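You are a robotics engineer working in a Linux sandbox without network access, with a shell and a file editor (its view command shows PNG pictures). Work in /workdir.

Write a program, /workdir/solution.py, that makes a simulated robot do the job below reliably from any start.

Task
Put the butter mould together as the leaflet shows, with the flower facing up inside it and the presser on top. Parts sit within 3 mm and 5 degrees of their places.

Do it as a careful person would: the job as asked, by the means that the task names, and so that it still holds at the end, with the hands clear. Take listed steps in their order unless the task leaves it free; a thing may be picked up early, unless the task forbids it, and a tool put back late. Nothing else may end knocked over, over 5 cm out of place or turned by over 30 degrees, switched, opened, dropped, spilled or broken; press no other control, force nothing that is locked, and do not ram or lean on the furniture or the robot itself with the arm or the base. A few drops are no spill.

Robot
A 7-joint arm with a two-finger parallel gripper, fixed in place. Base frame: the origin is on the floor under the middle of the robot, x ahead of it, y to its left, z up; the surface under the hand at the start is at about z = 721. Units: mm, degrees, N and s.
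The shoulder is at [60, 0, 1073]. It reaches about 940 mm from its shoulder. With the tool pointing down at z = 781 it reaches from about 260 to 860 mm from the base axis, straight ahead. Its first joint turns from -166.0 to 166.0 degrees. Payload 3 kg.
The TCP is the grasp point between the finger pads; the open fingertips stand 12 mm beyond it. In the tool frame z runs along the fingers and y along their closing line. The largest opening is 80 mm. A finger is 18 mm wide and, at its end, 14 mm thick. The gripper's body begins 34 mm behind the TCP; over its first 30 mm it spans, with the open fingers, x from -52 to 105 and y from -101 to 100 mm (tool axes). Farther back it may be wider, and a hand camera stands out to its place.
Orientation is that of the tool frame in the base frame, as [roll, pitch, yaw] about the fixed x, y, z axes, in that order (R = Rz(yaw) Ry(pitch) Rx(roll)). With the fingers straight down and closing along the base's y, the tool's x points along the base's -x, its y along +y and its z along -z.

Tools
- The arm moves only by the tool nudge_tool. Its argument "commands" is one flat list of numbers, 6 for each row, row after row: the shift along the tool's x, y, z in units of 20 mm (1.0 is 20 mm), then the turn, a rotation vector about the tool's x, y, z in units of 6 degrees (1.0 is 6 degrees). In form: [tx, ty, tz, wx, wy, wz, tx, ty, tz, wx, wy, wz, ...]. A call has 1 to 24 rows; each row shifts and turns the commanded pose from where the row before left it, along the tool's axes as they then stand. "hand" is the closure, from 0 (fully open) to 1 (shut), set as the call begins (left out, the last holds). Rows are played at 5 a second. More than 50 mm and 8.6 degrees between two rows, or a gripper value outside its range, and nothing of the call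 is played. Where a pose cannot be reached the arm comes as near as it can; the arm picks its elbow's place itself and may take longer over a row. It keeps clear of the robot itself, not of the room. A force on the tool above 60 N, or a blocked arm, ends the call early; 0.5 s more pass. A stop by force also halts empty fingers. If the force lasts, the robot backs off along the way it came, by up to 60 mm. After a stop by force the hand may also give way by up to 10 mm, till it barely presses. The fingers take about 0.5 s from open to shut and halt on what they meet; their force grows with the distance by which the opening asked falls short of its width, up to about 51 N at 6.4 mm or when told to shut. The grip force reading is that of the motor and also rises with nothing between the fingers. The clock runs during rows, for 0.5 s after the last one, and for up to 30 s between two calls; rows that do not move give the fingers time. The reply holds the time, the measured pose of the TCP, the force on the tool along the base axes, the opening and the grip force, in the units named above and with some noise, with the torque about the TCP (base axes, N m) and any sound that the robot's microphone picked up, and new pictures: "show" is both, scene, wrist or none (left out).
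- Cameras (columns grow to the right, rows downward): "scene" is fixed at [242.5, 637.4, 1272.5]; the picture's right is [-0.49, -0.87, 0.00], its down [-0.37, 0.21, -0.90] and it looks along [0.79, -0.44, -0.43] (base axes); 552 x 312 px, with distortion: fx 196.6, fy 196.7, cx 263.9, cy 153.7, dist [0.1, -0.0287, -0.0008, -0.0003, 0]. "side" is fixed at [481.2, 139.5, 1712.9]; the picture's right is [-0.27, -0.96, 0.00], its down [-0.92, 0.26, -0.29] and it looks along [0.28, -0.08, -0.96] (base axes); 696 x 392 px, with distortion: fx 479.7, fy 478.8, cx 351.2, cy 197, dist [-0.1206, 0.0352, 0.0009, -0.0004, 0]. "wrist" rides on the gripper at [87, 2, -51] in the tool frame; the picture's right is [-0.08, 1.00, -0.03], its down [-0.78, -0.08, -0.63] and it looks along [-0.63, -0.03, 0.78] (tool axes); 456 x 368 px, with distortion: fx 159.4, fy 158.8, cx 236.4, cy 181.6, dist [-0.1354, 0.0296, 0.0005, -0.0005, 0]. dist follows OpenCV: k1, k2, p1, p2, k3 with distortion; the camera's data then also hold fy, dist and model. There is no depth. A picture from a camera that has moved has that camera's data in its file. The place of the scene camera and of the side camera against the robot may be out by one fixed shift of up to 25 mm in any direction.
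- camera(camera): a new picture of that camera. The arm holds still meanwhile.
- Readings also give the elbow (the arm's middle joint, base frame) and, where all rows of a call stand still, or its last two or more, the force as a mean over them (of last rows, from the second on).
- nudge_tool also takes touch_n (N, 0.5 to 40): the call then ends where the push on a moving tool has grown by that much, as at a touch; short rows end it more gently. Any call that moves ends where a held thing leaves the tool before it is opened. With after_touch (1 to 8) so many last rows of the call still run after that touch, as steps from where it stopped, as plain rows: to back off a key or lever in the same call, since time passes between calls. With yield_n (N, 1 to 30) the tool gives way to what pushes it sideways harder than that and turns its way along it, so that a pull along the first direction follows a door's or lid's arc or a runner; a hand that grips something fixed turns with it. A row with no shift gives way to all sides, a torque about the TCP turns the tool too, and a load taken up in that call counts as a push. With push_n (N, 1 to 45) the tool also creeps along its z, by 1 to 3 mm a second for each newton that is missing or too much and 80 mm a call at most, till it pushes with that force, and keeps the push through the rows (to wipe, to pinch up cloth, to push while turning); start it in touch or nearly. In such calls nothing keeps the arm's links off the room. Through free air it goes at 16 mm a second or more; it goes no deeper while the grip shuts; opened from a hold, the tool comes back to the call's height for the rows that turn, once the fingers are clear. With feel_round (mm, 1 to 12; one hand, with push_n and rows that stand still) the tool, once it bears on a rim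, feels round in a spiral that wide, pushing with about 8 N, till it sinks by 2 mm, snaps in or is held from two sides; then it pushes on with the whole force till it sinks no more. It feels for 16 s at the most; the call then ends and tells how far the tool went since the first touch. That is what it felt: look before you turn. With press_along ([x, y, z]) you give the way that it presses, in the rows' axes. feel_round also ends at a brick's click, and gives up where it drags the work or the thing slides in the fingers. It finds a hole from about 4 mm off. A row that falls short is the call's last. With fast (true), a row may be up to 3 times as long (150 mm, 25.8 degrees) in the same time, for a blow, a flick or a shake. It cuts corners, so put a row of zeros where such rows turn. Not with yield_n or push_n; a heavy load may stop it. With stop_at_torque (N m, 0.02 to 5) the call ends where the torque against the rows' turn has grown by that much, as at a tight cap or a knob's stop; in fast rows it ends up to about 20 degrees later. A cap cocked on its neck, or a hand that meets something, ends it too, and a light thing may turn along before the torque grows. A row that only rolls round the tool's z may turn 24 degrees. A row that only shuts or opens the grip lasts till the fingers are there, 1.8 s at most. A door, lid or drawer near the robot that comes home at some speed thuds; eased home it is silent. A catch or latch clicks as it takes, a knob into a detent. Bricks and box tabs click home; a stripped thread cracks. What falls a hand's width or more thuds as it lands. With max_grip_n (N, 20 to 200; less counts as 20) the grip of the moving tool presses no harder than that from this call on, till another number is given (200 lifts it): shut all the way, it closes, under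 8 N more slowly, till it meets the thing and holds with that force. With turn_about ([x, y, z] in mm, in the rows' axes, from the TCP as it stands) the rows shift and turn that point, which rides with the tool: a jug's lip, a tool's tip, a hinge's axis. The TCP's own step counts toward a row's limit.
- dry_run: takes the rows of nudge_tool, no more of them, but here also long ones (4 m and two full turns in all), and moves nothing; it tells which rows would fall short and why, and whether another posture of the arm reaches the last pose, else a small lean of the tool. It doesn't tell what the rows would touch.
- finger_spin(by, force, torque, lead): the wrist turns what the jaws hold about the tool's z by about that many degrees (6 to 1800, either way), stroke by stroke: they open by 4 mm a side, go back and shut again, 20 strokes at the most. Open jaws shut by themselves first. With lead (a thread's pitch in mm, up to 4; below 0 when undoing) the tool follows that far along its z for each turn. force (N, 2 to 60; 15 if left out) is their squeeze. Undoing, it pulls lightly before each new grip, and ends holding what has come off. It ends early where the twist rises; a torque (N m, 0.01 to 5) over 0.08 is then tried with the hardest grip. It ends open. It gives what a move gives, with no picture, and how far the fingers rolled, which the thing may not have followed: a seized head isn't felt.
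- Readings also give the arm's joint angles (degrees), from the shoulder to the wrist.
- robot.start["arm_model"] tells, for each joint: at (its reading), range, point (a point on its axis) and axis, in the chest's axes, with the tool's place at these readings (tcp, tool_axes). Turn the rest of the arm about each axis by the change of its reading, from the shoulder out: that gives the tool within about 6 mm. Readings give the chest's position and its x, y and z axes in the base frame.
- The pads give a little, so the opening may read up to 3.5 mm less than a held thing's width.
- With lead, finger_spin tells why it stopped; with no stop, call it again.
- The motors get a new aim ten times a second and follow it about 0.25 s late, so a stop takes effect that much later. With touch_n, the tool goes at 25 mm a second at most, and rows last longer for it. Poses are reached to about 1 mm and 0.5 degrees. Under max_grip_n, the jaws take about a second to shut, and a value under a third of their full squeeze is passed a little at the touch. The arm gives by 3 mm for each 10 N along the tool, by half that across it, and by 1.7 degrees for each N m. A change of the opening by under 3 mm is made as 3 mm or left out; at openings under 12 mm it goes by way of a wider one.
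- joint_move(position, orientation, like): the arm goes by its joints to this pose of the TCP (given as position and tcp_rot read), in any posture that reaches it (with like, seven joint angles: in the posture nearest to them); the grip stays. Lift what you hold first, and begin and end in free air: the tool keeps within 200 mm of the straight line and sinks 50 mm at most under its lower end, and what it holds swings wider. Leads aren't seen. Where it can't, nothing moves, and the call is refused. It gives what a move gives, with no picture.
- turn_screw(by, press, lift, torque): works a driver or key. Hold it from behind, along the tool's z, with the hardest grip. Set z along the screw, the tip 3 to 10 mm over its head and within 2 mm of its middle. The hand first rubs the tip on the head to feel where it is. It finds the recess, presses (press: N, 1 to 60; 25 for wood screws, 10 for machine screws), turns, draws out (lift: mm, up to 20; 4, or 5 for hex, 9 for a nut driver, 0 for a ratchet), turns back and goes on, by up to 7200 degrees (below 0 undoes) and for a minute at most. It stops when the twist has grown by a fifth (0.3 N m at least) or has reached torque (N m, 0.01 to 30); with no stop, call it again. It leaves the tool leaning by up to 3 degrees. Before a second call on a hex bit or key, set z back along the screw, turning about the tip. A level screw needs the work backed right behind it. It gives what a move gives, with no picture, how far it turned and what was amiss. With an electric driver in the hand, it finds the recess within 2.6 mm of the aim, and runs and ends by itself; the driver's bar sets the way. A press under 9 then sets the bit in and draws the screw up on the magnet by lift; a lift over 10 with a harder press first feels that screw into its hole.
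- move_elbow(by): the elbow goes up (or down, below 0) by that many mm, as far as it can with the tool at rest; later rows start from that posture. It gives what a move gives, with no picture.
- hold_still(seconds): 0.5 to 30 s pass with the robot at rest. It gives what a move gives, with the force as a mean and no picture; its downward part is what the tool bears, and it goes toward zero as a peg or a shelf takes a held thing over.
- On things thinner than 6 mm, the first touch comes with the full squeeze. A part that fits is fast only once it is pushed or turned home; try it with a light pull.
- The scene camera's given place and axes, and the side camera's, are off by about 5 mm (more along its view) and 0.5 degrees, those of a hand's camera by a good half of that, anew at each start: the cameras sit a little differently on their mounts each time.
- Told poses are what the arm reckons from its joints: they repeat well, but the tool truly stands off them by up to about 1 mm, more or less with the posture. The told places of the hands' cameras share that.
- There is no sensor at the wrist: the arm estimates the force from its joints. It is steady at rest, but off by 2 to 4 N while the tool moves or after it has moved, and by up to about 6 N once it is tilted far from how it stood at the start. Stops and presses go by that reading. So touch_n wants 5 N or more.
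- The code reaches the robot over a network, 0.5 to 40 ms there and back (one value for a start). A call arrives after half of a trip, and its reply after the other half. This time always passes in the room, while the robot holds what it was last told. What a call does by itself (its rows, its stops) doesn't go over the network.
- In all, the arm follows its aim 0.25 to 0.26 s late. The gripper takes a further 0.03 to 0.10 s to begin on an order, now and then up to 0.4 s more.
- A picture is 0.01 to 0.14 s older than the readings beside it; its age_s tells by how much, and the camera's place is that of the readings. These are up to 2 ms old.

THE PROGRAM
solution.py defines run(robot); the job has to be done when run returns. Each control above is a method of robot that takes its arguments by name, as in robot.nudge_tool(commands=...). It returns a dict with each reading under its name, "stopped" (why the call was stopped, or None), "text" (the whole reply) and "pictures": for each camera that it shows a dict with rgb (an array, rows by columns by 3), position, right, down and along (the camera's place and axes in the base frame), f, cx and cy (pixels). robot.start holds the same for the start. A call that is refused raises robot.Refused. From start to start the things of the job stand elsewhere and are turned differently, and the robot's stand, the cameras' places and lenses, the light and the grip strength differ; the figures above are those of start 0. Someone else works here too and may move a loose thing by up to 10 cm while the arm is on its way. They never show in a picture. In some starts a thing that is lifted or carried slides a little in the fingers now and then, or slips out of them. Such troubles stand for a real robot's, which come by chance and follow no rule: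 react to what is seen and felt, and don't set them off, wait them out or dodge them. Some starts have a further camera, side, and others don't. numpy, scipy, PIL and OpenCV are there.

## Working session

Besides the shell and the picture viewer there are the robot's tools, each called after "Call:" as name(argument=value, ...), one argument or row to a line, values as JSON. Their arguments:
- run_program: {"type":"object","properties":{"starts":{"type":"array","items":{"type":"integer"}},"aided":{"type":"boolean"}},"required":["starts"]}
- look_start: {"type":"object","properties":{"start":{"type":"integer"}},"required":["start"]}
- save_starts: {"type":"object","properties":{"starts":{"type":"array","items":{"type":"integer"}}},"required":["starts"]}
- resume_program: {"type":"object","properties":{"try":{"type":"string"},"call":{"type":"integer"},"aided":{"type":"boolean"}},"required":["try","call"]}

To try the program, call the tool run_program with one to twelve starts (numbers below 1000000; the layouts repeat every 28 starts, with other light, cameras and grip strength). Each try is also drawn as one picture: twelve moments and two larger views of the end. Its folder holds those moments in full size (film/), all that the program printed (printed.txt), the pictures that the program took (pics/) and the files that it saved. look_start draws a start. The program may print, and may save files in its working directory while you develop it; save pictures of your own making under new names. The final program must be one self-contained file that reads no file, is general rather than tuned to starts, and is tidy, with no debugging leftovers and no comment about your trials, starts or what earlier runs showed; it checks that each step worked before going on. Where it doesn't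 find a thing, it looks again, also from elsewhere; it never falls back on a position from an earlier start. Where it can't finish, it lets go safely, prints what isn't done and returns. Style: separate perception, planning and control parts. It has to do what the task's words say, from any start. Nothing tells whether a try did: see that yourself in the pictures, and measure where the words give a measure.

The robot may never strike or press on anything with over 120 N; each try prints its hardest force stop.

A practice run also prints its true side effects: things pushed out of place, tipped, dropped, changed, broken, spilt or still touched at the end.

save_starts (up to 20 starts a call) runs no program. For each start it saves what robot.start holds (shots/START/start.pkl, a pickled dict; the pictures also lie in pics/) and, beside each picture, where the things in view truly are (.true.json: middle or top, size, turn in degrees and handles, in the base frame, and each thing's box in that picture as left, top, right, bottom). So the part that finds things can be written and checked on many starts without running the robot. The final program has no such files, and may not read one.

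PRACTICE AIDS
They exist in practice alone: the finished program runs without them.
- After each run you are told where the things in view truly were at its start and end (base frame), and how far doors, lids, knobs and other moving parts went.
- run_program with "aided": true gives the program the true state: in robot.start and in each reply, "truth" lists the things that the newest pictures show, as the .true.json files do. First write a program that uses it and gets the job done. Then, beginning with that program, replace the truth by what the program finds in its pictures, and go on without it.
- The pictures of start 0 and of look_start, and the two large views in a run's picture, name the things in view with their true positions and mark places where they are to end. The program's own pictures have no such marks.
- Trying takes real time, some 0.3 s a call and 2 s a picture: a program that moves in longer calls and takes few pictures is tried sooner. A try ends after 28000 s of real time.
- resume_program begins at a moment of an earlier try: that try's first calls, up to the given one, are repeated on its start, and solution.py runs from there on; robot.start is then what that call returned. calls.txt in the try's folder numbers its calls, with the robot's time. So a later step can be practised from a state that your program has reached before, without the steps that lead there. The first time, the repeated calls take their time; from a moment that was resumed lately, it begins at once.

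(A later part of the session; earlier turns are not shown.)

Call:
run_program(
  starts=[212,213,214,215,216,217,218,219,220,221,222,223],
)

```text
start 212: the program ran to its end; ended at 274 s after 115 calls; force stops 0; side effects: none; picture: runs/031_start212/film.png
truly, at the start (base frame, mm): mould board middle [561.0, 140.0, 725.0], turned -24.0 degrees; mould side middle [618.0, 317.0, 753.0], turned 168.0 degrees; mould end middle [765.0, -21.0, 748.0], turned 115.0 degrees; mould yoke middle [626.0, -175.0, 735.0], turned 21.0 degrees; mould side middle [630.0, 375.0, 753.0], turned -12.0 degrees; mould end middle [790.0, -75.0, 748.0], turned 115.0 degrees; mould yoke middle [667.0, -66.0, 735.0], turned -139.0 degrees; flower plate middle [798.0, 131.0, 722.0], turned -11.0 degrees; butter presser middle [493.0, -35.0, 755.0], turned 7.0 degrees
truly, at the end (base frame, mm): mould board middle [560.0, 141.0, 725.0], turned -24.0 degrees; mould side middle [572.0, 169.0, 759.0], turned 156.0 degrees; mould end middle [610.0, 119.0, 763.0], turned 156.0 degrees; mould yoke middle [629.0, 111.0, 784.0], turned -24.0 degrees; mould side middle [548.0, 113.0, 759.0], turned -24.0 degrees; mould end middle [510.0, 164.0, 763.0], turned 156.0 degrees; mould yoke middle [492.0, 172.0, 784.0], turned -24.0 degrees; flower plate middle [561.0, 141.0, 744.0], turned 156.0 degrees; butter presser middle [559.0, 141.0, 792.0], turned -24.0 degrees; long drying stand middle [624.0, 346.0, 723.0], turned -12.0 degrees; short drying stand middle [778.0, -48.0, 723.0], turned -65.0 degrees; butter mould leaflet middle [984.0, 154.0, 848.0], turned -85.0 degrees

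start 213: the program ran to its end; ended at 322 s after 128 calls; force stops 0; side effects: none; picture: runs/031_start213/film.png
truly, at the start (base frame, mm): mould board middle [650.0, -46.0, 723.0], turned -164.0 degrees; mould side middle [621.0, 123.0, 750.0], turned 162.0 degrees; mould end middle [726.0, -209.0, 745.0], turned 97.0 degrees; mould yoke middle [832.0, -76.0, 733.0], turned -45.0 degrees; mould side middle [639.0, 179.0, 750.0], turned -18.0 degrees; mould end middle [732.0, -267.0, 745.0], turned 97.0 degrees; mould yoke middle [546.0, -211.0, 733.0], turned -21.0 degrees; flower plate middle [837.0, 148.0, 720.0], turned 170.0 degrees; butter presser middle [615.0, -298.0, 752.0], turned 82.0 degrees; long drying stand middle [630.0, 151.0, 721.0], turned -18.0 degrees
truly, at the end (base frame, mm): mould board middle [651.0, -45.0, 723.0], turned -164.0 degrees; mould side middle [642.0, -16.0, 756.0], turned -164.0 degrees; mould end middle [702.0, -30.0, 761.0], turned -164.0 degrees; mould yoke middle [580.0, -66.0, 781.0], turned 16.0 degrees; mould side middle [659.0, -74.0, 756.0], turned 16.0 degrees; mould end middle [599.0, -59.0, 761.0], turned 16.0 degrees; mould yoke middle [721.0, -25.0, 781.0], turned -164.0 degrees; flower plate middle [652.0, -45.0, 741.0], turned 16.0 degrees; butter presser middle [651.0, -46.0, 789.0], turned -164.0 degrees; short drying stand middle [729.0, -238.0, 721.0], turned -83.0 degrees; long drying stand middle [630.0, 151.0, 721.0], turned -18.0 degrees; butter mould leaflet middle [1011.0, -79.0, 854.0], turned -96.0 degrees; stoneware butter crock middle [930.0, -429.0, 773.0], turned -44.0 degrees; stoneware butter crock middle [662.0, -548.0, 761.0], turned -149.0 degrees
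Looking again: the presser has slipped out of the fingers.

start 214: the program ran to its end; ended at 286 s after 114 calls; force stops 0; side effects: none; picture: runs/031_start214/film.png
truly, at the start (base frame, mm): mould board middle [603.0, 190.0, 732.0], turned 165.0 degrees; mould side middle [735.0, 349.0, 758.0], turned -173.0 degrees; mould end middle [792.0, -27.0, 753.0], turned 89.0 degrees; mould yoke middle [574.0, 35.0, 741.0], turned -108.0 degrees; mould side middle [728.0, 405.0, 758.0], turned 7.0 degrees; mould end middle [791.0, -83.0, 753.0], turned 89.0 degrees; mould yoke middle [709.0, -203.0, 741.0], turned 137.0 degrees; flower plate middle [826.0, 188.0, 729.0], turned -177.0 degrees; butter presser middle [782.0, 104.0, 760.0], turned 140.0 degrees; long drying stand middle [732.0, 377.0, 730.0], turned 7.0 degrees
truly, at the end (base frame, mm): mould board middle [603.0, 190.0, 732.0], turned 165.0 degrees; mould side middle [611.0, 218.0, 764.0], turned 165.0 degrees; mould end middle [653.0, 176.0, 768.0], turned 164.0 degrees; mould yoke middle [671.0, 172.0, 788.0], turned 164.0 degrees; mould side middle [595.0, 162.0, 764.0], turned -15.0 degrees; mould end middle [553.0, 203.0, 768.0], turned 165.0 degrees; mould yoke middle [535.0, 208.0, 788.0], turned 164.0 degrees; flower plate middle [604.0, 190.0, 749.0], turned -16.0 degrees; butter presser middle [604.0, 189.0, 796.0], turned 165.0 degrees; long drying stand middle [732.0, 379.0, 730.0], turned 8.0 degrees; short drying stand middle [792.0, -55.0, 730.0], turned -91.0 degrees; butter mould leaflet middle [989.0, 90.0, 861.0], turned -96.0 degrees

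start 215: the program ran to its end; ended at 289 s after 118 calls; force stops 0; side effects: none; picture: runs/031_start215/film.png
truly, at the start (base frame, mm): mould board middle [671.0, 119.0, 737.0], turned -80.0 degrees; mould side middle [575.0, 313.0, 764.0], turned 174.0 degrees; mould end middle [723.0, -64.0, 760.0], turned 83.0 degrees; mould yoke middle [726.0, -175.0, 747.0], turned -85.0 degrees; mould side middle [581.0, 371.0, 764.0], turned -6.0 degrees; mould end middle [716.0, -122.0, 760.0], turned 83.0 degrees; mould yoke middle [583.0, -55.0, 747.0], turned -48.0 degrees; flower plate middle [794.0, 201.0, 734.0], turned -90.0 degrees; butter presser middle [846.0, 20.0, 766.0], turned -85.0 degrees; long drying stand middle [578.0, 342.0, 735.0], turned -6.0 degrees
truly, at the end (base frame, mm): mould board middle [671.0, 119.0, 737.0], turned -80.0 degrees; mould side middle [642.0, 114.0, 770.0], turned -80.0 degrees; mould end middle [681.0, 67.0, 775.0], turned 100.0 degrees; mould yoke middle [684.0, 48.0, 795.0], turned -80.0 degrees; mould side middle [701.0, 124.0, 770.0], turned 100.0 degrees; mould end middle [662.0, 172.0, 775.0], turned 100.0 degrees; mould yoke middle [659.0, 190.0, 795.0], turned 100.0 degrees; flower plate middle [671.0, 119.0, 756.0], turned -80.0 degrees; butter presser middle [671.0, 120.0, 803.0], turned 100.0 degrees; short drying stand middle [720.0, -93.0, 735.0], turned -97.0 degrees; long drying stand middle [578.0, 342.0, 735.0], turned -6.0 degrees; butter mould leaflet middle [989.0, 142.0, 859.0], turned -78.0 degrees

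start 216: the program ran to its end; ended at 1441 s after 405 calls; force stops 0; side effects: none; picture: runs/031_start216/film.png
truly, at the start (base frame, mm): mould board middle [603.0, 119.0, 728.0], turned -173.0 degrees; mould side middle [763.0, 266.0, 756.0], turned 155.0 degrees; mould end middle [833.0, -81.0, 751.0], turned 95.0 degrees; mould yoke middle [746.0, -237.0, 738.0], turned 94.0 degrees; mould side middle [789.0, 320.0, 756.0], turned -25.0 degrees; mould end middle [838.0, -141.0, 751.0], turned 95.0 degrees; mould yoke middle [521.0, -210.0, 738.0], turned 41.0 degrees; flower plate middle [634.0, -96.0, 725.0], turned 166.0 degrees; butter presser middle [785.0, 99.0, 758.0], turned -96.0 degrees
truly, at the end (base frame, mm): mould board middle [603.0, 113.0, 728.0], turned -173.0 degrees; mould side middle [606.0, 83.0, 762.0], turned 7.0 degrees; mould end middle [657.0, 120.0, 767.0], turned -173.0 degrees; mould yoke middle [411.0, -380.0, 738.0], turned 10.0 degrees; mould side middle [599.0, 144.0, 762.0], turned -173.0 degrees; mould end middle [548.0, 107.0, 767.0], turned -173.0 degrees; mould yoke middle [425.0, 370.0, 738.0], turned -91.0 degrees; flower plate middle [603.0, 113.0, 747.0], turned -173.0 degrees; butter presser middle [550.0, -145.0, 758.0], turned 120.0 degrees; long drying stand middle [776.0, 293.0, 726.0], turned -25.0 degrees; short drying stand middle [836.0, -113.0, 726.0], turned -85.0 degrees
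Looking again: the fingers didn't get the end.
Looking again: the fingers didn't get the end.
Looking again: the fingers didn't get the end.
Looking again: the fingers didn't get the end.
Looking again: the fingers didn't get the end.
Looking again: the fingers didn't get the end.
Looking again: the fingers didn't get the end.
Looking again: the fingers didn't get the end.
Looking again: the fingers didn't get the end.
Looking again: the fingers didn't get the end.
Looking again: the fingers didn't get the end.
Looking again: the fingers didn't get the end.
Looking again: the fingers didn't get the end.
Looking again: the fingers didn't get the end.
Looking again: the end is not where it was.
Looking again: the fingers didn't get the end.
Not done: plate, yoke, yoke, presser

start 217: the program ran to its end; ended at 285 s after 114 calls; force stops 0; side effects: none; picture: runs/031_start217/film.png
truly, at the start (base frame, mm): mould board middle [599.0, 11.0, 738.0], turned -101.0 degrees; mould side middle [683.0, 206.0, 765.0], turned 158.0 degrees; mould end middle [746.0, -58.0, 760.0], turned 55.0 degrees; mould yoke middle [528.0, -271.0, 747.0], turned -138.0 degrees; mould side middle [705.0, 260.0, 765.0], turned -22.0 degrees; mould end middle [713.0, -105.0, 760.0], turned 55.0 degrees; mould yoke middle [670.0, -230.0, 747.0], turned 134.0 degrees; flower plate middle [854.0, 51.0, 735.0], turned 56.0 degrees; butter presser middle [855.0, -69.0, 766.0], turned -8.0 degrees; long drying stand middle [694.0, 233.0, 736.0], turned -22.0 degrees; short drying stand middle [729.0, -81.0, 736.0], turned -125.0 degrees
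truly, at the end (base frame, mm): mould board middle [599.0, 11.0, 738.0], turned -101.0 degrees; mould side middle [628.0, 5.0, 770.0], turned 78.0 degrees; mould end middle [610.0, 63.0, 775.0], turned -102.0 degrees; mould yoke middle [614.0, 81.0, 795.0], turned 78.0 degrees; mould side middle [570.0, 17.0, 770.0], turned -102.0 degrees; mould end middle [589.0, -41.0, 775.0], turned -102.0 degrees; mould yoke middle [585.0, -60.0, 795.0], turned -102.0 degrees; flower plate middle [599.0, 11.0, 756.0], turned 78.0 degrees; butter presser middle [598.0, 10.0, 803.0], turned -102.0 degrees; short drying stand middle [730.0, -81.0, 736.0], turned -125.0 degrees; long drying stand middle [694.0, 232.0, 736.0], turned -23.0 degrees

start 218: the program ran to its end; ended at 311 s after 126 calls; force stops 0; side effects: none; picture: runs/031_start218/film.png
truly, at the start (base frame, mm): mould board middle [590.0, 13.0, 730.0], turned 157.0 degrees; mould side middle [624.0, 234.0, 758.0], turned -146.0 degrees; mould end middle [775.0, -55.0, 753.0], turned 107.0 degrees; mould yoke middle [788.0, -271.0, 740.0], turned -98.0 degrees; mould side middle [590.0, 283.0, 758.0], turned 34.0 degrees; mould end middle [793.0, -112.0, 753.0], turned 107.0 degrees; mould yoke middle [539.0, -138.0, 740.0], turned -161.0 degrees; flower plate middle [783.0, 160.0, 727.0], turned -110.0 degrees; butter presser middle [663.0, -172.0, 760.0], turned -10.0 degrees; short drying stand middle [784.0, -84.0, 728.0], turned -73.0 degrees; long drying stand middle [607.0, 258.0, 728.0], turned 34.0 degrees
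truly, at the end (base frame, mm): mould board middle [590.0, 13.0, 730.0], turned 157.0 degrees; mould side middle [602.0, 42.0, 764.0], turned 157.0 degrees; mould end middle [641.0, -8.0, 769.0], turned 157.0 degrees; mould yoke middle [520.0, 42.0, 790.0], turned -23.0 degrees; mould side middle [578.0, -15.0, 764.0], turned -23.0 degrees; mould end middle [539.0, 34.0, 769.0], turned 157.0 degrees; mould yoke middle [659.0, -15.0, 790.0], turned 157.0 degrees; flower plate middle [591.0, 13.0, 749.0], turned -23.0 degrees; butter presser middle [590.0, 13.0, 798.0], turned -22.0 degrees; short drying stand middle [784.0, -84.0, 728.0], turned -73.0 degrees; long drying stand middle [607.0, 259.0, 728.0], turned 34.0 degrees; butter mould leaflet middle [1001.0, -91.0, 841.0], turned -96.0 degrees
Looking again: the presser has slipped out of the fingers.

start 219: the program ran to its end; ended at 284 s after 116 calls; force stops 0; side effects: none; picture: runs/031_start219/film.png
truly, at the start (base frame, mm): mould board middle [545.0, 344.0, 730.0], turned 107.0 degrees; mould side middle [556.0, 587.0, 758.0], turned 179.0 degrees; mould end middle [680.0, 154.0, 753.0], turned 55.0 degrees; mould yoke middle [553.0, 94.0, 740.0], turned 179.0 degrees; mould side middle [557.0, 647.0, 758.0], turned -1.0 degrees; mould end middle [646.0, 105.0, 753.0], turned 55.0 degrees; mould yoke middle [430.0, 98.0, 740.0], turned 168.0 degrees; flower plate middle [722.0, 411.0, 727.0], turned -62.0 degrees; butter presser middle [733.0, 230.0, 760.0], turned -116.0 degrees; long drying stand middle [557.0, 617.0, 728.0], turned -1.0 degrees
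truly, at the end (base frame, mm): mould board middle [545.0, 345.0, 730.0], turned 107.0 degrees; mould side middle [575.0, 354.0, 764.0], turned 107.0 degrees; mould end middle [561.0, 293.0, 769.0], turned 107.0 degrees; mould yoke middle [524.0, 416.0, 790.0], turned 107.0 degrees; mould side middle [516.0, 336.0, 764.0], turned -73.0 degrees; mould end middle [529.0, 397.0, 769.0], turned 107.0 degrees; mould yoke middle [566.0, 274.0, 790.0], turned 107.0 degrees; flower plate middle [546.0, 345.0, 749.0], turned -73.0 degrees; butter presser middle [546.0, 345.0, 798.0], turned 107.0 degrees; short drying stand middle [663.0, 129.0, 728.0], turned -125.0 degrees; butter mould leaflet middle [898.0, 468.0, 845.0], turned -81.0 degrees; long drying stand middle [557.0, 617.0, 728.0], turned -1.0 degrees

start 220: the program ran to its end; ended at 370 s after 152 calls; force stops 0; side effects: none; picture: runs/031_start220/film.png
truly, at the start (base frame, mm): mould board middle [586.0, 94.0, 724.0], turned 71.0 degrees; mould side middle [545.0, 306.0, 750.0], turned -143.0 degrees; mould end middle [738.0, -40.0, 746.0], turned 125.0 degrees; mould yoke middle [609.0, -92.0, 733.0], turned -60.0 degrees; mould side middle [510.0, 351.0, 750.0], turned 37.0 degrees; mould end middle [770.0, -87.0, 746.0], turned 125.0 degrees; mould yoke middle [568.0, -172.0, 733.0], turned -90.0 degrees; flower plate middle [781.0, 253.0, 721.0], turned -143.0 degrees; butter presser middle [797.0, 103.0, 752.0], turned 19.0 degrees; long drying stand middle [527.0, 329.0, 722.0], turned 37.0 degrees
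truly, at the end (base frame, mm): mould board middle [586.0, 94.0, 724.0], turned 71.0 degrees; mould side middle [558.0, 104.0, 756.0], turned -109.0 degrees; mould end middle [603.0, 143.0, 761.0], turned -109.0 degrees; mould yoke middle [562.0, 27.0, 781.0], turned 71.0 degrees; mould side middle [613.0, 84.0, 756.0], turned 71.0 degrees; mould end middle [568.0, 45.0, 761.0], turned -109.0 degrees; mould yoke middle [610.0, 161.0, 781.0], turned -109.0 degrees; flower plate middle [585.0, 93.0, 742.0], turned -110.0 degrees; butter presser middle [585.0, 94.0, 788.0], turned -110.0 degrees; short drying stand middle [754.0, -63.0, 722.0], turned -55.0 degrees; long drying stand middle [527.0, 329.0, 722.0], turned 37.0 degrees; butter mould leaflet middle [990.0, 155.0, 855.0], turned -84.0 degrees
Looking again: the end has slipped out of the fingers.

start 221: the program ran to its end; ended at 363 s after 147 calls; force stops 0; side effects: none; picture: runs/031_start221/film.png
truly, at the start (base frame, mm): mould board middle [653.0, 150.0, 736.0], turned -70.0 degrees; mould side middle [700.0, 347.0, 763.0], turned 166.0 degrees; mould end middle [741.0, -6.0, 758.0], turned 105.0 degrees; mould yoke middle [562.0, -75.0, 746.0], turned -67.0 degrees; mould side middle [714.0, 404.0, 763.0], turned -14.0 degrees; mould end middle [756.0, -62.0, 758.0], turned 105.0 degrees; mould yoke middle [786.0, 163.0, 746.0], turned -19.0 degrees; flower plate middle [717.0, 501.0, 733.0], turned -158.0 degrees; butter presser middle [445.0, 100.0, 765.0], turned 86.0 degrees; long drying stand middle [707.0, 376.0, 734.0], turned -14.0 degrees
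truly, at the end (base frame, mm): mould board middle [653.0, 150.0, 736.0], turned -70.0 degrees; mould side middle [681.0, 160.0, 769.0], turned 110.0 degrees; mould end middle [634.0, 200.0, 774.0], turned 110.0 degrees; mould yoke middle [628.0, 218.0, 794.0], turned -70.0 degrees; mould side middle [624.0, 140.0, 769.0], turned -70.0 degrees; mould end middle [671.0, 100.0, 774.0], turned 110.0 degrees; mould yoke middle [678.0, 81.0, 794.0], turned -70.0 degrees; flower plate middle [653.0, 149.0, 754.0], turned 110.0 degrees; butter presser middle [653.0, 149.0, 802.0], turned 110.0 degrees; short drying stand middle [748.0, -34.0, 734.0], turned -75.0 degrees; long drying stand middle [707.0, 376.0, 734.0], turned -15.0 degrees; butter mould leaflet middle [984.0, 154.0, 861.0], turned -89.0 degrees
Looking again: the plate has slipped out of the fingers.

start 222: the program ran to its end; ended at 294 s after 116 calls; force stops 0; side effects: none; picture: runs/031_start222/film.png
truly, at the start (base frame, mm): mould board middle [595.0, 271.0, 725.0], turned 1.0 degrees; mould side middle [568.0, 454.0, 751.0], turned -179.0 degrees; mould end middle [732.0, 106.0, 746.0], turned 91.0 degrees; mould yoke middle [664.0, 104.0, 734.0], turned -171.0 degrees; mould side middle [567.0, 510.0, 751.0], turned 1.0 degrees; mould end middle [733.0, 50.0, 746.0], turned 91.0 degrees; mould yoke middle [468.0, 48.0, 734.0], turned 74.0 degrees; flower plate middle [787.0, 319.0, 722.0], turned -13.0 degrees; butter presser middle [767.0, 218.0, 753.0], turned -125.0 degrees; long drying stand middle [567.0, 482.0, 723.0], turned 1.0 degrees
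truly, at the end (base frame, mm): mould board middle [595.0, 270.0, 725.0], turned 0.0 degrees; mould side middle [594.0, 300.0, 757.0], turned -180.0 degrees; mould end middle [543.0, 271.0, 761.0], turned 0.0 degrees; mould yoke middle [525.0, 270.0, 781.0], turned -180.0 degrees; mould side middle [595.0, 242.0, 757.0], turned 0.0 degrees; mould end middle [646.0, 271.0, 761.0], turned 0.0 degrees; mould yoke middle [664.0, 271.0, 781.0], turned 0.0 degrees; flower plate middle [596.0, 271.0, 743.0], turned -180.0 degrees; butter presser middle [595.0, 271.0, 788.0], turned 0.0 degrees; short drying stand middle [732.0, 76.0, 723.0], turned -90.0 degrees; long drying stand middle [567.0, 482.0, 723.0], turned 1.0 degrees; butter mould leaflet middle [993.0, 258.0, 852.0], turned -90.0 degrees; stoneware butter crock middle [947.0, -94.0, 783.0], turned -79.0 degrees

start 223: the program ran to its end; ended at 325 s after 130 calls; force stops 0; side effects: none; picture: runs/031_start223/film.png
truly, at the start (base frame, mm): mould board middle [664.0, 26.0, 722.0], turned 77.0 degrees; mould side middle [647.0, 230.0, 749.0], turned 156.0 degrees; mould end middle [740.0, -182.0, 744.0], turned 117.0 degrees; mould yoke middle [839.0, 74.0, 732.0], turned 74.0 degrees; mould side middle [671.0, 283.0, 749.0], turned -24.0 degrees; mould end middle [766.0, -234.0, 744.0], turned 117.0 degrees; mould yoke middle [489.0, -145.0, 732.0], turned -34.0 degrees; flower plate middle [846.0, 215.0, 719.0], turned 95.0 degrees; butter presser middle [801.0, -59.0, 751.0], turned 93.0 degrees
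truly, at the end (base frame, mm): mould board middle [664.0, 26.0, 722.0], turned 76.0 degrees; mould side middle [693.0, 19.0, 755.0], turned 76.0 degrees; mould end middle [677.0, 78.0, 760.0], turned -104.0 degrees; mould yoke middle [647.0, -45.0, 780.0], turned -104.0 degrees; mould side middle [635.0, 33.0, 755.0], turned -104.0 degrees; mould end middle [652.0, -26.0, 760.0], turned -104.0 degrees; mould yoke middle [682.0, 97.0, 780.0], turned -104.0 degrees; flower plate middle [664.0, 26.0, 740.0], turned -104.0 degrees; butter presser middle [664.0, 26.0, 788.0], turned 76.0 degrees; long drying stand middle [659.0, 257.0, 720.0], turned -25.0 degrees; short drying stand middle [753.0, -208.0, 720.0], turned -63.0 degrees; butter mould leaflet middle [1008.0, 38.0, 843.0], turned -93.0 degrees
Looking again: the plate has slipped out of the fingers.
```

```bash
cd /workdir; ls; ls runs | tail -15; wc -l src/*; ls runs/031_start216; cat runs/031_start216/printed.txt; wc -l runs/031_start216/calls.txt; ls runs/031_start216/pics | wc -l
```

```text
build.sh
dev
drop.sh
pics
runs
shots
solution.py
src
start0
tr.py
v
030_start131
030_start132
030_start133
031_start212
031_start213
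031_start214
031_start215
031_start216
031_start217
031_start218
031_start219
031_start220
031_start221
031_start222
031_start223
  216 src/00_head.py
  140 src/10_kit.py
  300 src/20_view.py
  281 src/30_find.py
  253 src/35_scene.py
  287 src/40_plan.py
   97 src/50_arm.py
  354 src/60_job.py
 1928 total
calls.txt
film
film.png
pics
printed.txt
solution.py
Looking again: the fingers didn't get the end.
Looking again: the fingers didn't get the end.
Looking again: the fingers didn't get the end.
Looking again: the fingers didn't get the end.
Looking again: the fingers didn't get the end.
Looking again: the fingers didn't get the end.
Looking again: the fingers didn't get the end.
Looking again: the fingers didn't get the end.
Looking again: the fingers didn't get the end.
Looking again: the fingers didn't get the end.
Looking again: the fingers didn't get the end.
Looking again: the fingers didn't get the end.
Looking again: the fingers didn't get the end.
Looking again: the fingers didn't get the end.
Looking again: the end is not where it was.
Looking again: the fingers didn't get the end.
Not done: plate, yoke, yoke, presser
405 runs/031_start216/calls.txt
516
```

```bash
cd /workdir; cat src/35_scene.py src/60_job.py
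```

```text
# How far a body may be from where it is thought to be: three shifts and three turns.
ON_TABLE = (3, 3, 0.05, 0.005, 0.005, 2)
IN_SLOT = (2, 2, 0.3, 1.5, 0.1, 1.5)
IN_MOULD = (1, 1, 1, 1, 1, 1)
BARELY = (0.3, 0.3, 0.3, 0.3, 0.3, 0.3)
ANYHOW = (3, 3, 3, 3, 3, 3)
# How well pictures bear out a body: enough to keep it, to accept it for want of better, and to search no further.
SEEN, FOUND, WELL_SEEN = 0.45, 0.58, 0.85
# By how much support another pose of a part has to beat its seat to be believed.
CLEAR_LEAD = 60

Find = namedtuple("Find", "quality body")


def best_first(finds):
    return sorted(finds, key=lambda find: -find.quality)


class Scene:
    """What is known of the things on the table."""

    KIT = ("board", "leaflet", "long stand", "side", "side", "short stand", "end", "end", "presser", "plate", "yoke", "yoke")

    def __init__(self, lens):
        self.lens, self.table = lens, Table(NOMINAL_TABLE)
        self.bodies, self.seated, self.lost, self.markings = [], [], [], []

    def all(self, kind):
        return [body for body in self.bodies if body.kind == kind]

    def loose(self, kind):
        return [body for body in self.all(kind) if body not in self.seated]

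    def missing(self):
        return lacking(self.KIT, self.bodies)

    def to_do(self):
        return lacking(ORDER, self.seated)

    @property
    def board(self):
        return next(iter(self.all("board")), None)

    @property
    def size(self):
        return self.board.size if self.board else NOMINAL_SIZE

    def relief(self, *left_out):
        return Relief(self.table, [body for body in self.bodies if body not in left_out and not body.held])

    def slots(self, kind):
        """The places of this kind of part in its stand's frame, each both ways round."""
        slot = shift(0, STAND_SLOT_Y * self.size, (STAND_SLOT_FLOOR + SHAPES[kind].high[2]) * self.size)
        return combined([slot, HALF_TURN @ slot], [np.eye(4), HALF_TURN])

    def seats(self, kind):
        """The places of this kind of part in the board's frame, each in every way that the part fits it."""
        seat = SEATS[kind].copy()
        seat[:3, 3] *= self.size
        twins = [seat, HALF_TURN @ seat][:ORDER.count(kind)]
        return combined(twins, [np.eye(4)] if kind == "side" else [np.eye(4), HALF_TURN])

    def nearest_seat(self, part):
        return min(self.board.pose @ self.seats(part.kind), key=lambda seat: sum(apart(seat, part.pose)))

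    def in_stand(self, part):
        return any(max(apart(slot, part.pose)) < 8 for stand in self.all(STANDS.get(part.kind))
                   for slot in stand.pose @ self.slots(part.kind))

    def group(self, body):
        """A body, and the parts that go with it if it is moved."""
        if body.kind == "board":
            return [body] + self.seated
        return [body] + [part for part in self.bodies if STANDS.get(part.kind) == body.kind and self.in_stand(part)]

    def freedom(self, body):
        if self.in_stand(body):
            return IN_SLOT
        if body.kind in ORDER[1:] and self.misfit(body) < 1.2:
            return BARELY if body.kind in ("end", "presser") else IN_MOULD
        feet = np.sort(body.corners()[:, 2])[:3] - self.table.height
        flat = any(np.abs(feet - level).max() < 1 for level in (0, 2 * SHAPES["board"].high[2] * self.size))
        return ON_TABLE if flat else ANYHOW

    def upright(self):
        return [body for body in self.bodies if body.kind != "leaflet" and not body.held and body.pose[2, 2] > 0.99]

    def round_about(self, body, kinds):
        """The parts of these kinds near a body, in the order in which they may be set aside."""
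        near = [part for part in self.bodies if part is not body and part.kind in kinds and part.distance(body.cloud()).min() < 90]
        return sorted(near, key=lambda part: -ORDER.index(part.kind) if part in self.seated else apart(part.pose, body.pose)[0])

    def calibrate(self, views, bodies, reaches):
        calibrate(views, bodies, reaches)
        self.table.height = self.board.corners()[:, 2].min()

    def track(self, views, body):
        freedom = self.freedom(body)
        return track(views, self.group(body), self.bodies, BARELY if freedom == ANYHOW and len(views) == 1 else freedom)

    def lies_still(self, views, body):
        return not in_sight(views, body, self.bodies, 0.04) or Finder(views, body, self.bodies).quality(body.pose) > SEEN

    def misfit(self, part):
        """How many times the tolerance a part is off its nearest seat."""
        if not self.board:
            return np.inf
        off = inverse(self.nearest_seat(part)) @ part.pose
        errors = np.hypot(*off[:2, 3]), abs(off[2, 3]), np.linalg.norm(turn_of(off))
        return np.divide(errors, PLATE_TOLERANCE if part.kind == "plate" else GUIDED_TOLERANCE).max()

    def unseat(self, part):
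        self.seated = [body for body in self.seated if body is not part]

    def judge(self, views, part):
        """Notes whether a part sits in its place: as it was measured, or as the views bear that out about as well."""
        likely = part in self.seated or self.misfit(part) < 3
        self.unseat(part)
        if likely:
            others, seat = [body for body in self.bodies if body is not part], self.nearest_seat(part)
            fits = self.misfit(part) < 1 or support(views, part.at(seat), others) > support(views, part, others) - CLEAR_LEAD
            if fits and all(apart(body.pose, seat)[0] > 10 for body in self.seated):
                part.pose = seat
                self.seated.append(part)

    def leans(self, views, side):
        """Whether a side in its seat is tipped outward, as an end may leave it."""
        others, foot = [body for body in self.bodies if body is not side], shift(0, *-side.half[1:])
        tipped = side.pose @ foot @ turn(np.outer(np.arange(11), X)) @ inverse(foot)
        supports = [support(views, side.at(pose), others) for pose in tipped]
        return max(supports[3:]) > max(supports[:3]) + CLEAR_LEAD

    def lose(self, body):
        self.bodies.remove(body)
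        self.unseat(body)
        self.lost.append(body)

    def has_room_for(self, body):
        flesh = apply(body.pose, body.shape.flesh * body.size)
        return all((other.distance(flesh) < 0).mean() < 0.1 for other in self.bodies if not other.held)

    def update(self, views):
        """Checks all that the views show, and searches for what isn't where it was or isn't known yet."""
        for carrier in self.all("board") + self.all("long stand") + self.all("short stand"):
            if in_sight(views, carrier, self.bodies) and self.track(views, carrier) < FOUND:
                self.follow(views, self.group(carrier))
        for part in [body for body in self.bodies if body.kind in ORDER and not body.held]:
            if in_sight(views, part, self.bodies):
                if self.track(views, part) < (FOUND if part in self.seated else WELL_SEEN):
                    self.lose(part)
                else:
                    self.judge(views, part)
        self.discover(views, self.missing())

    def follow(self, views, group):
        """Searches for the board or a stand, which has been moved with all that is in it."""
        self.bodies, everything = [body for body in self.bodies if body not in group], self.bodies
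        finds = self.search(views, group[0].kind)
        self.bodies = everything
        if finds:
            carry(group, min(finds[0].body.pose @ [np.eye(4), HALF_TURN], key=lambda pose: apart(pose, group[0].pose)[1]))
        for body in [] if finds else group:
            self.lose(body)

    def discover(self, views, kinds):
        """Searches for bodies of these kinds. Doubtful parts have to make do with what the clear ones leave."""
        doubtful = []
        for kind in kinds:
            finds = self.search_leaflet(views) if kind == "leaflet" else self.search(views, kind)
            if finds and (kind not in ORDER or finds[0].quality > WELL_SEEN):
                self.accept(views, finds[0].body)
            else:
                doubtful += finds
        for _, body in best_first(doubtful):
            if body.kind in self.missing() and self.has_room_for(body) and in_sight(views, body, self.bodies + [body]):
                self.accept(views, body)

    def note_markings(self, views):
        """An end's outline hardly tells top from foot, so its wood is learnt while it stands as it was set out."""
        self.markings = self.markings or [marking(views, end, self.bodies) for end in self.all("end") if self.in_stand(end)]

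    def orient(self, views, part):
        """Of the poses that give a part about the same outline, takes the one that its flower, edges or wood bear out."""
        def sign(way):
            if way.kind == "plate":
                return flower_sign(views, way, others)
            if way.kind == "side":
                return support(views, way, others) / 100
            return max((marking(views, way, others) @ known for known in self.markings), default=0)

        if part.kind in ("plate", "side", "end") and self.misfit(part) > 1.2:
            others = [body for body in self.bodies if body is not part]
            turns = combined(turn(np.outer(np.arange(0, 360, 90 if part.kind == "end" else 180), Y)), [np.eye(4), HALF_TURN])
            part.pose = max(part.pose @ turns, key=lambda pose: sign(part.at(pose)) + 0.1 * pose[2, 2])

    def accept(self, views, body):
        self.orient(views, body)
        self.bodies.append(body)
        self.lost = [old for old in self.lost if old.kind in self.missing()]
        if body.kind in ORDER:
            self.judge(views, body)

    def search(self, views, kind):
        """What may be one more body of this kind, the likeliest first."""
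        body = Body(kind, np.eye(4), self.size)
        finder, finds = Finder(views, body, self.bodies), []
        for poses, freedom, favour in self.guesses(finder):
            for body.pose in poses:
                fit(views, [body], self.bodies, freedom)
                quality = finder.quality(body.pose) + favour
                if quality > (FOUND if kind in ORDER else SEEN) and self.has_room_for(body):
                    finds.append(Find(quality, body.at(body.pose)))
            if any(find.quality > WELL_SEEN for find in finds):
                break
        return best_first(finds)

    def guesses(self, finder):
        """Poses in which a missing body may be, in lots from the likeliest on, each with its freedom and favour."""
        body, relief = finder.body, self.relief()
        lost = [old for old in self.lost if old.kind == body.kind and body.kind in ORDER]
        for old in lost:
            yield [old.pose], self.freedom(old), 0.05
        for stand in self.all(STANDS.get(body.kind)):
            yield stand.pose @ self.slots(body.kind)[::2], IN_SLOT, 0.05
        if lost and self.board:
            yield self.board.pose @ self.seats(body.kind), IN_MOULD, 0
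        spots, ups, poses = self.table.spots(), UPS.get(body.kind, [Z]), []
        bare = spots[relief.height(spots, 3) < self.table.height + 1]
        core = min(body.shape.solids, key=lambda solid: solid.distance(np.zeros((1, 3)))[0])
        for up in ups:
            likely = bare[finder.tinge(bare - (body.shape.corners @ up).min() * body.size * Z, core.colour) > 0.45]
            if len(likely):
                count = int(np.clip(len(likely) * 1000 / finder.blur ** 2, 1000, 30000))
                poses += list(finder.best(finder.scatter(relief, likely, [up], count), ON_TABLE, 3))
        yield poses, ON_TABLE, 0
        for old in lost:
            near = old.middle + finder.random.normal(size=(5000, 3)) * 45
            for ways in (ups, unit(finder.random.normal(size=(2000, 3)))):
                yield finder.best(finder.scatter(relief, near, ways, 100000), ANYHOW, 12), ANYHOW, -0.05

    def search_leaflet(self, views):
        """The leaflet has a size of its own, stands well back and about faces the robot. In doubt it counts as large."""
        spots, finds = self.table.covered(), []
        spots = thinned(spots[np.linalg.norm(spots[:, :2], axis=1) > 500], 900)
        poses = combined(shift(*spots.T) @ turn(np.outer(bearing(spots.T) - 90, Z)), turn(np.outer(steps(24, 8), Z)))
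        for size in (1.05, 0.95, 1.0, 1.1, 1.15):
            body = Body("leaflet", np.eye(4), size)
            finder = Finder(views, body, self.bodies, least_rim=60)
            poses = finder.best(raised(poses, self.table.height + body.half[2] - poses[:, 2, 3]), ON_TABLE, 4)
            finds += [Find(rate + size / 4, body.at(pose)) for rate, pose in zip(finder.rate(poses, 3), poses) if rate > 0.3]
        return best_first(finds)

class Job:
    """The steps of the work, each with its check."""

    # How many steps in a row may pass without one more part coming into its seat.
    PATIENCE = 20
    SURVEY_SWERVES = (0, 15, -15, 30, -30)
    # Headings and pitches of the views round a spot.
    ROUND_VIEWS = ((170, 0), (90, 25), (-10, 0), (-80, 25))
    # Attempts to let a part in: how far to the side of its place, and with what push.
    ATTEMPTS = ((0, 0, 7), (0, 0, 10), (0, 0.9, 10), (0, -0.9, 10), (1.5, 0, 12), (-1.5, 0, 12))

    def __init__(self, robot):
        self.arm, self.troubles = Arm(robot), (Setback, robot.Refused, ValueError, cv2.error)
        self.arm.follow([], show=True)
        self.scene = Scene(Lens(self.arm.reply))
        self.hand = Hand(self.scene.lens)
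        # The held part, its move, and the view and its pose at the grip.
        self.part = self.move = self.gripped = None
        self.focus, self.balked, self.surveys = None, False, 0

    # ---- moving and looking

    def view(self):
        if "wrist" not in (self.arm.reply.get("pictures") or {}):
            self.go([], show=True)
        return View(self.arm.reply, self.scene.lens)

    def cloud(self, gap=None):
        """All that moves with the tool."""
        return np.vstack([self.hand.cloud(self.arm.gap if gap is None else gap)] + ([self.part.cloud()] if self.part else []))

    def go(self, poses, **options):
        arrived = self.arm.follow(poses, **options)
        self.check_grip()
        if not arrived:
            raise Setback(f"the arm didn't get there ({self.arm.reply['stopped'] or 'out of reach'})")

    def feel(self, pose, step, force=7.0, show=False):
        """Goes down to the pose until it touches. Returns how far above it the tool has stopped."""
        self.arm.follow([pose], step=step, touch=force, show=show)
        self.check_grip()
        return (self.arm.pose - pose)[2, 3]

    def travel(self, goal, gap=None):
        self.go(route(self.scene.relief(), self.cloud(gap), self.arm.aim, goal), gap=gap, show=True)

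    def untwist(self):
        """Brings the elbow back up if need be, high over the table."""
        if self.arm.twisted:
            out = azimuth(self.arm.aim[:3, 3])
            self.travel(tool_at(SHOULDER + 500 * direction(out) + 30 * Z, out + 45))
            self.arm.untwist()

    def look(self, target, distance, heading, pitch):
        gap = None if self.part else WIDEST_GAP
        self.travel(viewpoint(self.scene.lens, self.scene.relief(), self.cloud(gap), target, distance, heading, pitch), gap)
        return self.view()

    def look_round(self, spot):
        target, distance = np.r_[spot[:2], self.scene.table.height + 20], max(230, self.scene.lens.focal[0])
        forward = heading_and_lean(self.arm.aim)[0] - azimuth(target) > 45
        return [self.look(target, distance, *angles) for angles in self.ROUND_VIEWS[::1 if forward else -1]]

    def look_along(self, azimuths, reach, distance, heading, pitch):
        foot = np.r_[SHOULDER[:2], self.scene.table.height]
        return [self.look(foot + reach * direction(angle), distance, heading, pitch) for angle in azimuths]

    def survey(self):
        """Looks over the whole table, each time from elsewhere, finds the kit, and measures both it and the camera."""
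        scene, table = self.scene, self.scene.table
        known, lost = list(scene.bodies), {body.kind for body in scene.lost} & set(ORDER)
        swerve = self.SURVEY_SWERVES[self.surveys % len(self.SURVEY_SWERVES)]
        self.surveys, self.focus = self.surveys + 1, None
        views = self.look_along(np.array([-12, 20, 52]) + swerve, 660, 470, swerve, 0)
        if scene.lens.grey is None:
            scene.lens.grey = table.grey(views)
        if not scene.board:
            table.chart(views, scene.bodies)
            scene.discover(views, ["board"])
        if not scene.board:
            raise Setback("the board isn't in sight")
        middle = scene.board.middle
        reach = min(np.linalg.norm((middle - SHOULDER)[:2]) + 70, 720)
        views += self.look_along(azimuth(middle) + np.array([20, 0, -20]) + swerve, reach, 390, 175, 25)
        scene.calibrate(views, [scene.board], (12, 9, 7, 5, 5))
        views += self.look_round(scene.board.middle)
        scene.calibrate(views, [scene.board], (9, 7, 5, 5, 3, 2, 2, 1.5))
        table.chart(views, scene.bodies)
        scene.update(views[:6])
        scene.calibrate(views, scene.upright(), (3, 2, 1.5, 1.5))
        table.chart(views, scene.bodies, with_clutter=True)
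        scene.note_markings(views)
        # Only a close look tells which way round a fallen part lies.
        for part in [body for body in scene.bodies if body.kind in lost and body not in known]:
            views = self.look_round(part.middle)
            scene.track(views, part)
            scene.orient(views, part)

    def confirm(self, body):
        """Measures a body anew in the picture at hand, unless it is hidden. It has to be about where it was."""
        before, self.focus, views = body.pose, body.middle, [self.view()]
        if in_sight(views, body, self.scene.bodies, 0.04):
            if self.scene.track(views, body) < SEEN or max(apart(before, body.pose)) > 8:
                raise Setback(f"the {body.kind} is not where it was")

    # ---- taking and putting

    def check_grip(self):
        if self.part and self.arm.gap < 3:
            part = self.let_go()
            self.scene.lose(part)
            raise Setback(f"the {part.kind} has slipped out of the fingers")

    def let_go(self):
        part, self.part, self.balked = self.part, None, False
        part.pose, part.held = self.arm.pose @ part.pose, False
        self.focus = part.middle
        return part

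    def choose_move(self, part, aside=False):
        """The best move in reach that brings a part nearer to its seat, or aside. None if there is none."""
        scene, relief = self.scene, self.scene.relief(part)
        if part.held:
            grips = [Grips(inverse(part.pose)[None], np.zeros(1), self.move.width, self.move.opening)]
            direct = self.move.place.anchor is scene.board and not self.balked
        else:
            grips = list(takes(self.hand, scene.relief(), part.pose, grips_on(self.hand, part)))
            direct = scene.freedom(part) != ANYHOW and part.pose[2, 2] > 0.98
        if not grips:
            return None
        for places in [rests(scene, relief, part)] if aside else stages(scene, relief, part, direct):
            for move in moves(self.hand, relief, grips, places)[:8]:
                take, cloud = self.arm.aim if part.held else part.pose @ move.grip, self.hand.cloud(move.opening)
                way = route(relief, cloud, self.arm.aim, take) + route(relief, cloud, take, where(move.place) @ move.grip)
                if is_sure(part, move) and self.arm.reaches(way):
                    return move
        return None

    def reach_down(self, part, take):
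        """Lowers the open fingers round a part."""
        self.go([raised(take, 62)])
        if self.feel(take, 5, show=True) > 3:
            raise Setback(f"something is in the way to the {part.kind}")
        if self.arm.reply["stopped"]:
            self.go([raised(self.arm.aim, 1)], show=True)

    def pick(self, part, move):
        self.focus = part.middle
        self.travel(raised(part.pose @ move.grip, 65), move.opening)
        self.confirm(part)
        take = part.pose @ move.grip
        self.reach_down(part, take)
        self.confirm(part)
        self.arm.follow([], gap=0, show=True)
        if abs(self.arm.gap - move.width) > 5:
            self.arm.follow([], gap=move.opening)
            raise Setback(f"the fingers didn't get the {part.kind}")
        off = inverse(self.arm.pose) @ take
        part.pose, part.held = shift(y=-off[1, 3]) @ off @ inverse(move.grip), True
        self.part, self.gripped = part, (self.view(), part.pose)
        self.lift(part)

    def lift(self, part):
        """Lifts the gripped part clear. If the board comes up with it, both are put back."""
        scene, seated = self.scene, part in self.scene.seated
        scene.unseat(part)
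        self.go([raised(self.arm.aim, 16)], step=6, show=seated)
        if seated and not scene.lies_still([self.view()], scene.board):
            self.feel(raised(self.arm.aim, -16), 2.5, 12)
            relief = scene.relief()
            scene.seated.append(self.let_go())
            self.withdraw(relief)
            raise Setback(f"the {part.kind} sticks in its seat")

    def aim_at(self, place, x=0.0, y=0.0):
        """Measures the held part and its place in one picture. Returns the tool pose that joins them."""
        self.part.pose = held_pose(*self.gripped, self.view(), self.part, self.scene.bodies)
        if place.anchor:
            self.confirm(place.anchor)
        goal = where(place) @ shift(x, y) @ inverse(self.part.pose)
        if self.scene.relief().clearance(goal[None], self.hand.cloud(self.arm.gap))[0] < -3:
            self.balked = True
            raise Setback(f"the {self.part.kind} has slid too far in the fingers")
        return goal

    def insert(self, place):
        """Lets the held part down until it bears on the floor of its place. Returns how far above that it has stopped."""
        self.travel(raised(where(place) @ inverse(self.part.pose), place.entry + 30))
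        goal, self.balked = self.aim_at(place), True
        for x, y, push in self.ATTEMPTS:
            self.go([raised(goal, place.entry + 5)], step=10, show=True)
            goal = self.aim_at(place, x, y)
            self.go([raised(goal, place.entry + 3)], step=3)
            proud = self.feel(raised(goal, -3), 2.5, push) - 3
            if self.part.kind == "end" and place.anchor is self.scene.board and 10 < proud < 20:
                proud = self.pass_plate(goal, proud)
            if proud < 4 or not place.entry:
                return proud
        raise Setback(f"the {self.part.kind} doesn't go in")

    def pass_plate(self, goal, proud):
        """Eases an end outward off the plate's rim, and then nudges the plate home with it. Returns as insert does."""
        outward = across(apply(goal, self.part.middle) - self.scene.board.middle, Z)
        for beside in shift(*np.outer(outward, (1.3, 2.6))) @ goal:
            self.go([raised(self.arm.aim, 2), raised(beside, proud + 2)], step=1)
            proud = self.feel(raised(beside, -3), 2.5) - 3
            if proud < 4:
                self.go([raised(beside, proud + 0.5), raised(goal, proud + 0.5)], step=1)
                break
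        return proud

    def withdraw(self, relief):
        """Opens the fingers as far as there is room, and draws them back off the part."""
        gaps = np.minimum(self.move.width + np.array(RELEASE_PLAYS), WIDEST_GAP)
        roomy = relief.clearance(raised(self.arm.pose[None], 2), self.hand.finger_cloud(gaps[0]), 3)[0] > 1
        self.go([], gap=gaps[0 if roomy else 1])
        back = self.arm.aim @ shift(z=-35)
        self.go([back, raised(back, 35)], step=20, show=True)

    def put(self, place):
        proud, relief = self.insert(place), self.scene.relief()
        part = self.let_go()
        part.pose = where(place)
        self.withdraw(relief)
        if place.anchor:
            self.confirm(place.anchor)
            part.pose = where(place)
        self.confirm(part)
        self.scene.judge([self.view()], part)
        if place.anchor is self.scene.board and (proud > 2.5 or part not in self.scene.seated):
            raise Setback(f"the {part.kind} doesn't seem to sit right")

    def shift_one(self, parts, aside=False):
        """Makes the move of the first of the parts that has one. Returns whether any had."""
        self.untwist()
        for part in parts:
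            move = self.choose_move(part, aside)
            if move:
                self.move = move
                if not part.held:
                    self.pick(part, move)
                self.put(move.place)
                return True
        return False

    def draw(self, part):
        """Presses on a part with the shut fingers and draws it to where it can be taken. Returns whether there is a way."""
        self.focus, plan = part.middle, drag(self.hand, self.scene, part)
        if plan is None:
            return False
        press, way = plan
        self.travel(raised(press, 50), WIDEST_GAP)
        self.confirm(part)
        self.go([], gap=0)
        if not 2 < self.feel(raised(press, -8), 4) < 14:
            raise Setback(f"the fingers didn't meet the {part.kind}")
        self.go([raised(self.arm.aim, -2.5)])
        self.arm.follow([shift(*way) @ self.arm.aim], step=6)
        part.pose = shift(*way) @ part.pose
        self.go([raised(self.arm.aim, 50)], step=10)
        self.go([], gap=WIDEST_GAP, show=True)
        self.confirm(part)
        return True

    def straighten(self, side):
        """Stands a leaning side upright by pinching it, a little to the outside of its seat to leave the ends room."""
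        relief = self.scene.relief()
        self.focus, self.move = side.middle, pinch(self.hand, relief, side)
        if self.move:
            self.travel(raised(side.pose @ self.move.grip, 65), self.move.opening)
            self.confirm(self.scene.board)
            self.reach_down(side, side.pose @ shift(y=-0.5) @ self.move.grip)
            self.arm.follow([], gap=0)
            self.withdraw(relief)

    # ---- the whole

    def advance(self, kind):
        """Brings a part of this kind to its seat, or a step nearer to it."""
        scene = self.scene
        parts = sorted(scene.loose(kind), key=lambda part: (round(part.pose[2, 2], 2), np.linalg.norm(part.middle)))
        for side in 2 * scene.all("side"):
            if side in scene.seated and scene.leans([self.view()], side):
                self.straighten(side)
        part, due = parts[0], set(ORDER[ORDER.index(kind):])
        if not can_seat(self.hand, scene, part) and self.shift_one(scene.round_about(scene.board, due - {kind}), aside=True):
            return
        if not (self.shift_one(parts) or self.draw(part) or self.shift_one(scene.round_about(part, due), aside=True)):
            raise Setback(f"there is no way to take the {kind}")

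    def step(self):
        """Does what is due next. Returns True once a last look has shown the mould complete."""
        scene, to_do = self.scene, self.scene.to_do()
        if not scene.board or (to_do and to_do[0] in scene.missing()):
            self.survey()
        elif self.part:
            if (self.balked and self.move.place.anchor is not scene.board) or not self.shift_one([self.part]):
                self.set_down()
                raise Setback("there was no place for the part in the hand")
        elif to_do:
            self.advance(to_do[0])
        else:
            scene.update(self.look_round(scene.board.middle))
            return not scene.to_do()
        return False

    def recover(self):
        """Draws back, and finds out how things stand round the spot of the last step."""
        if self.focus is not None:
            self.arm.follow([raised(self.arm.aim, 40)], step=10)
            self.check_grip()
            self.scene.update(self.look_round(self.focus))

    def set_down(self):
        """Lays the held part, if there is one, on the table just as it hangs."""
        if not self.part:
            return
        relief = self.scene.relief()
        goal = shift(*free_spot(self.scene, relief) - apply(self.arm.aim, self.part.middle)) @ self.arm.aim
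        goal = raised(goal, -relief.clearance(goal[None], self.cloud())[0])
        self.travel(raised(goal, 30))
        self.feel(raised(goal, -12), 2.5)
        self.scene.lose(self.let_go())
        self.withdraw(relief)

    def assemble(self):
        fewest, idle, setbacks = len(ORDER), 0, 0
        while idle < self.PATIENCE:
            try:
                if setbacks:
                    self.recover()
                if setbacks % 4 == 3:
                    self.set_down()
                    self.survey()
                if self.step():
                    return
                setbacks = 0
            except self.troubles as trouble:
                print(f"Looking again: {trouble}.")
                setbacks += 1
            left = len(self.scene.to_do())
            fewest, idle = (left, 0) if left < fewest else (fewest, idle + 1)
        self.give_up()

    def give_up(self):
        with suppress(*self.troubles):
            self.set_down()
            self.go([raised(self.arm.aim, 80)], step=10)
        print("Not done:", ", ".join(self.scene.to_do()) or "the last check")


def run(robot):
    Job(robot).assemble()
```

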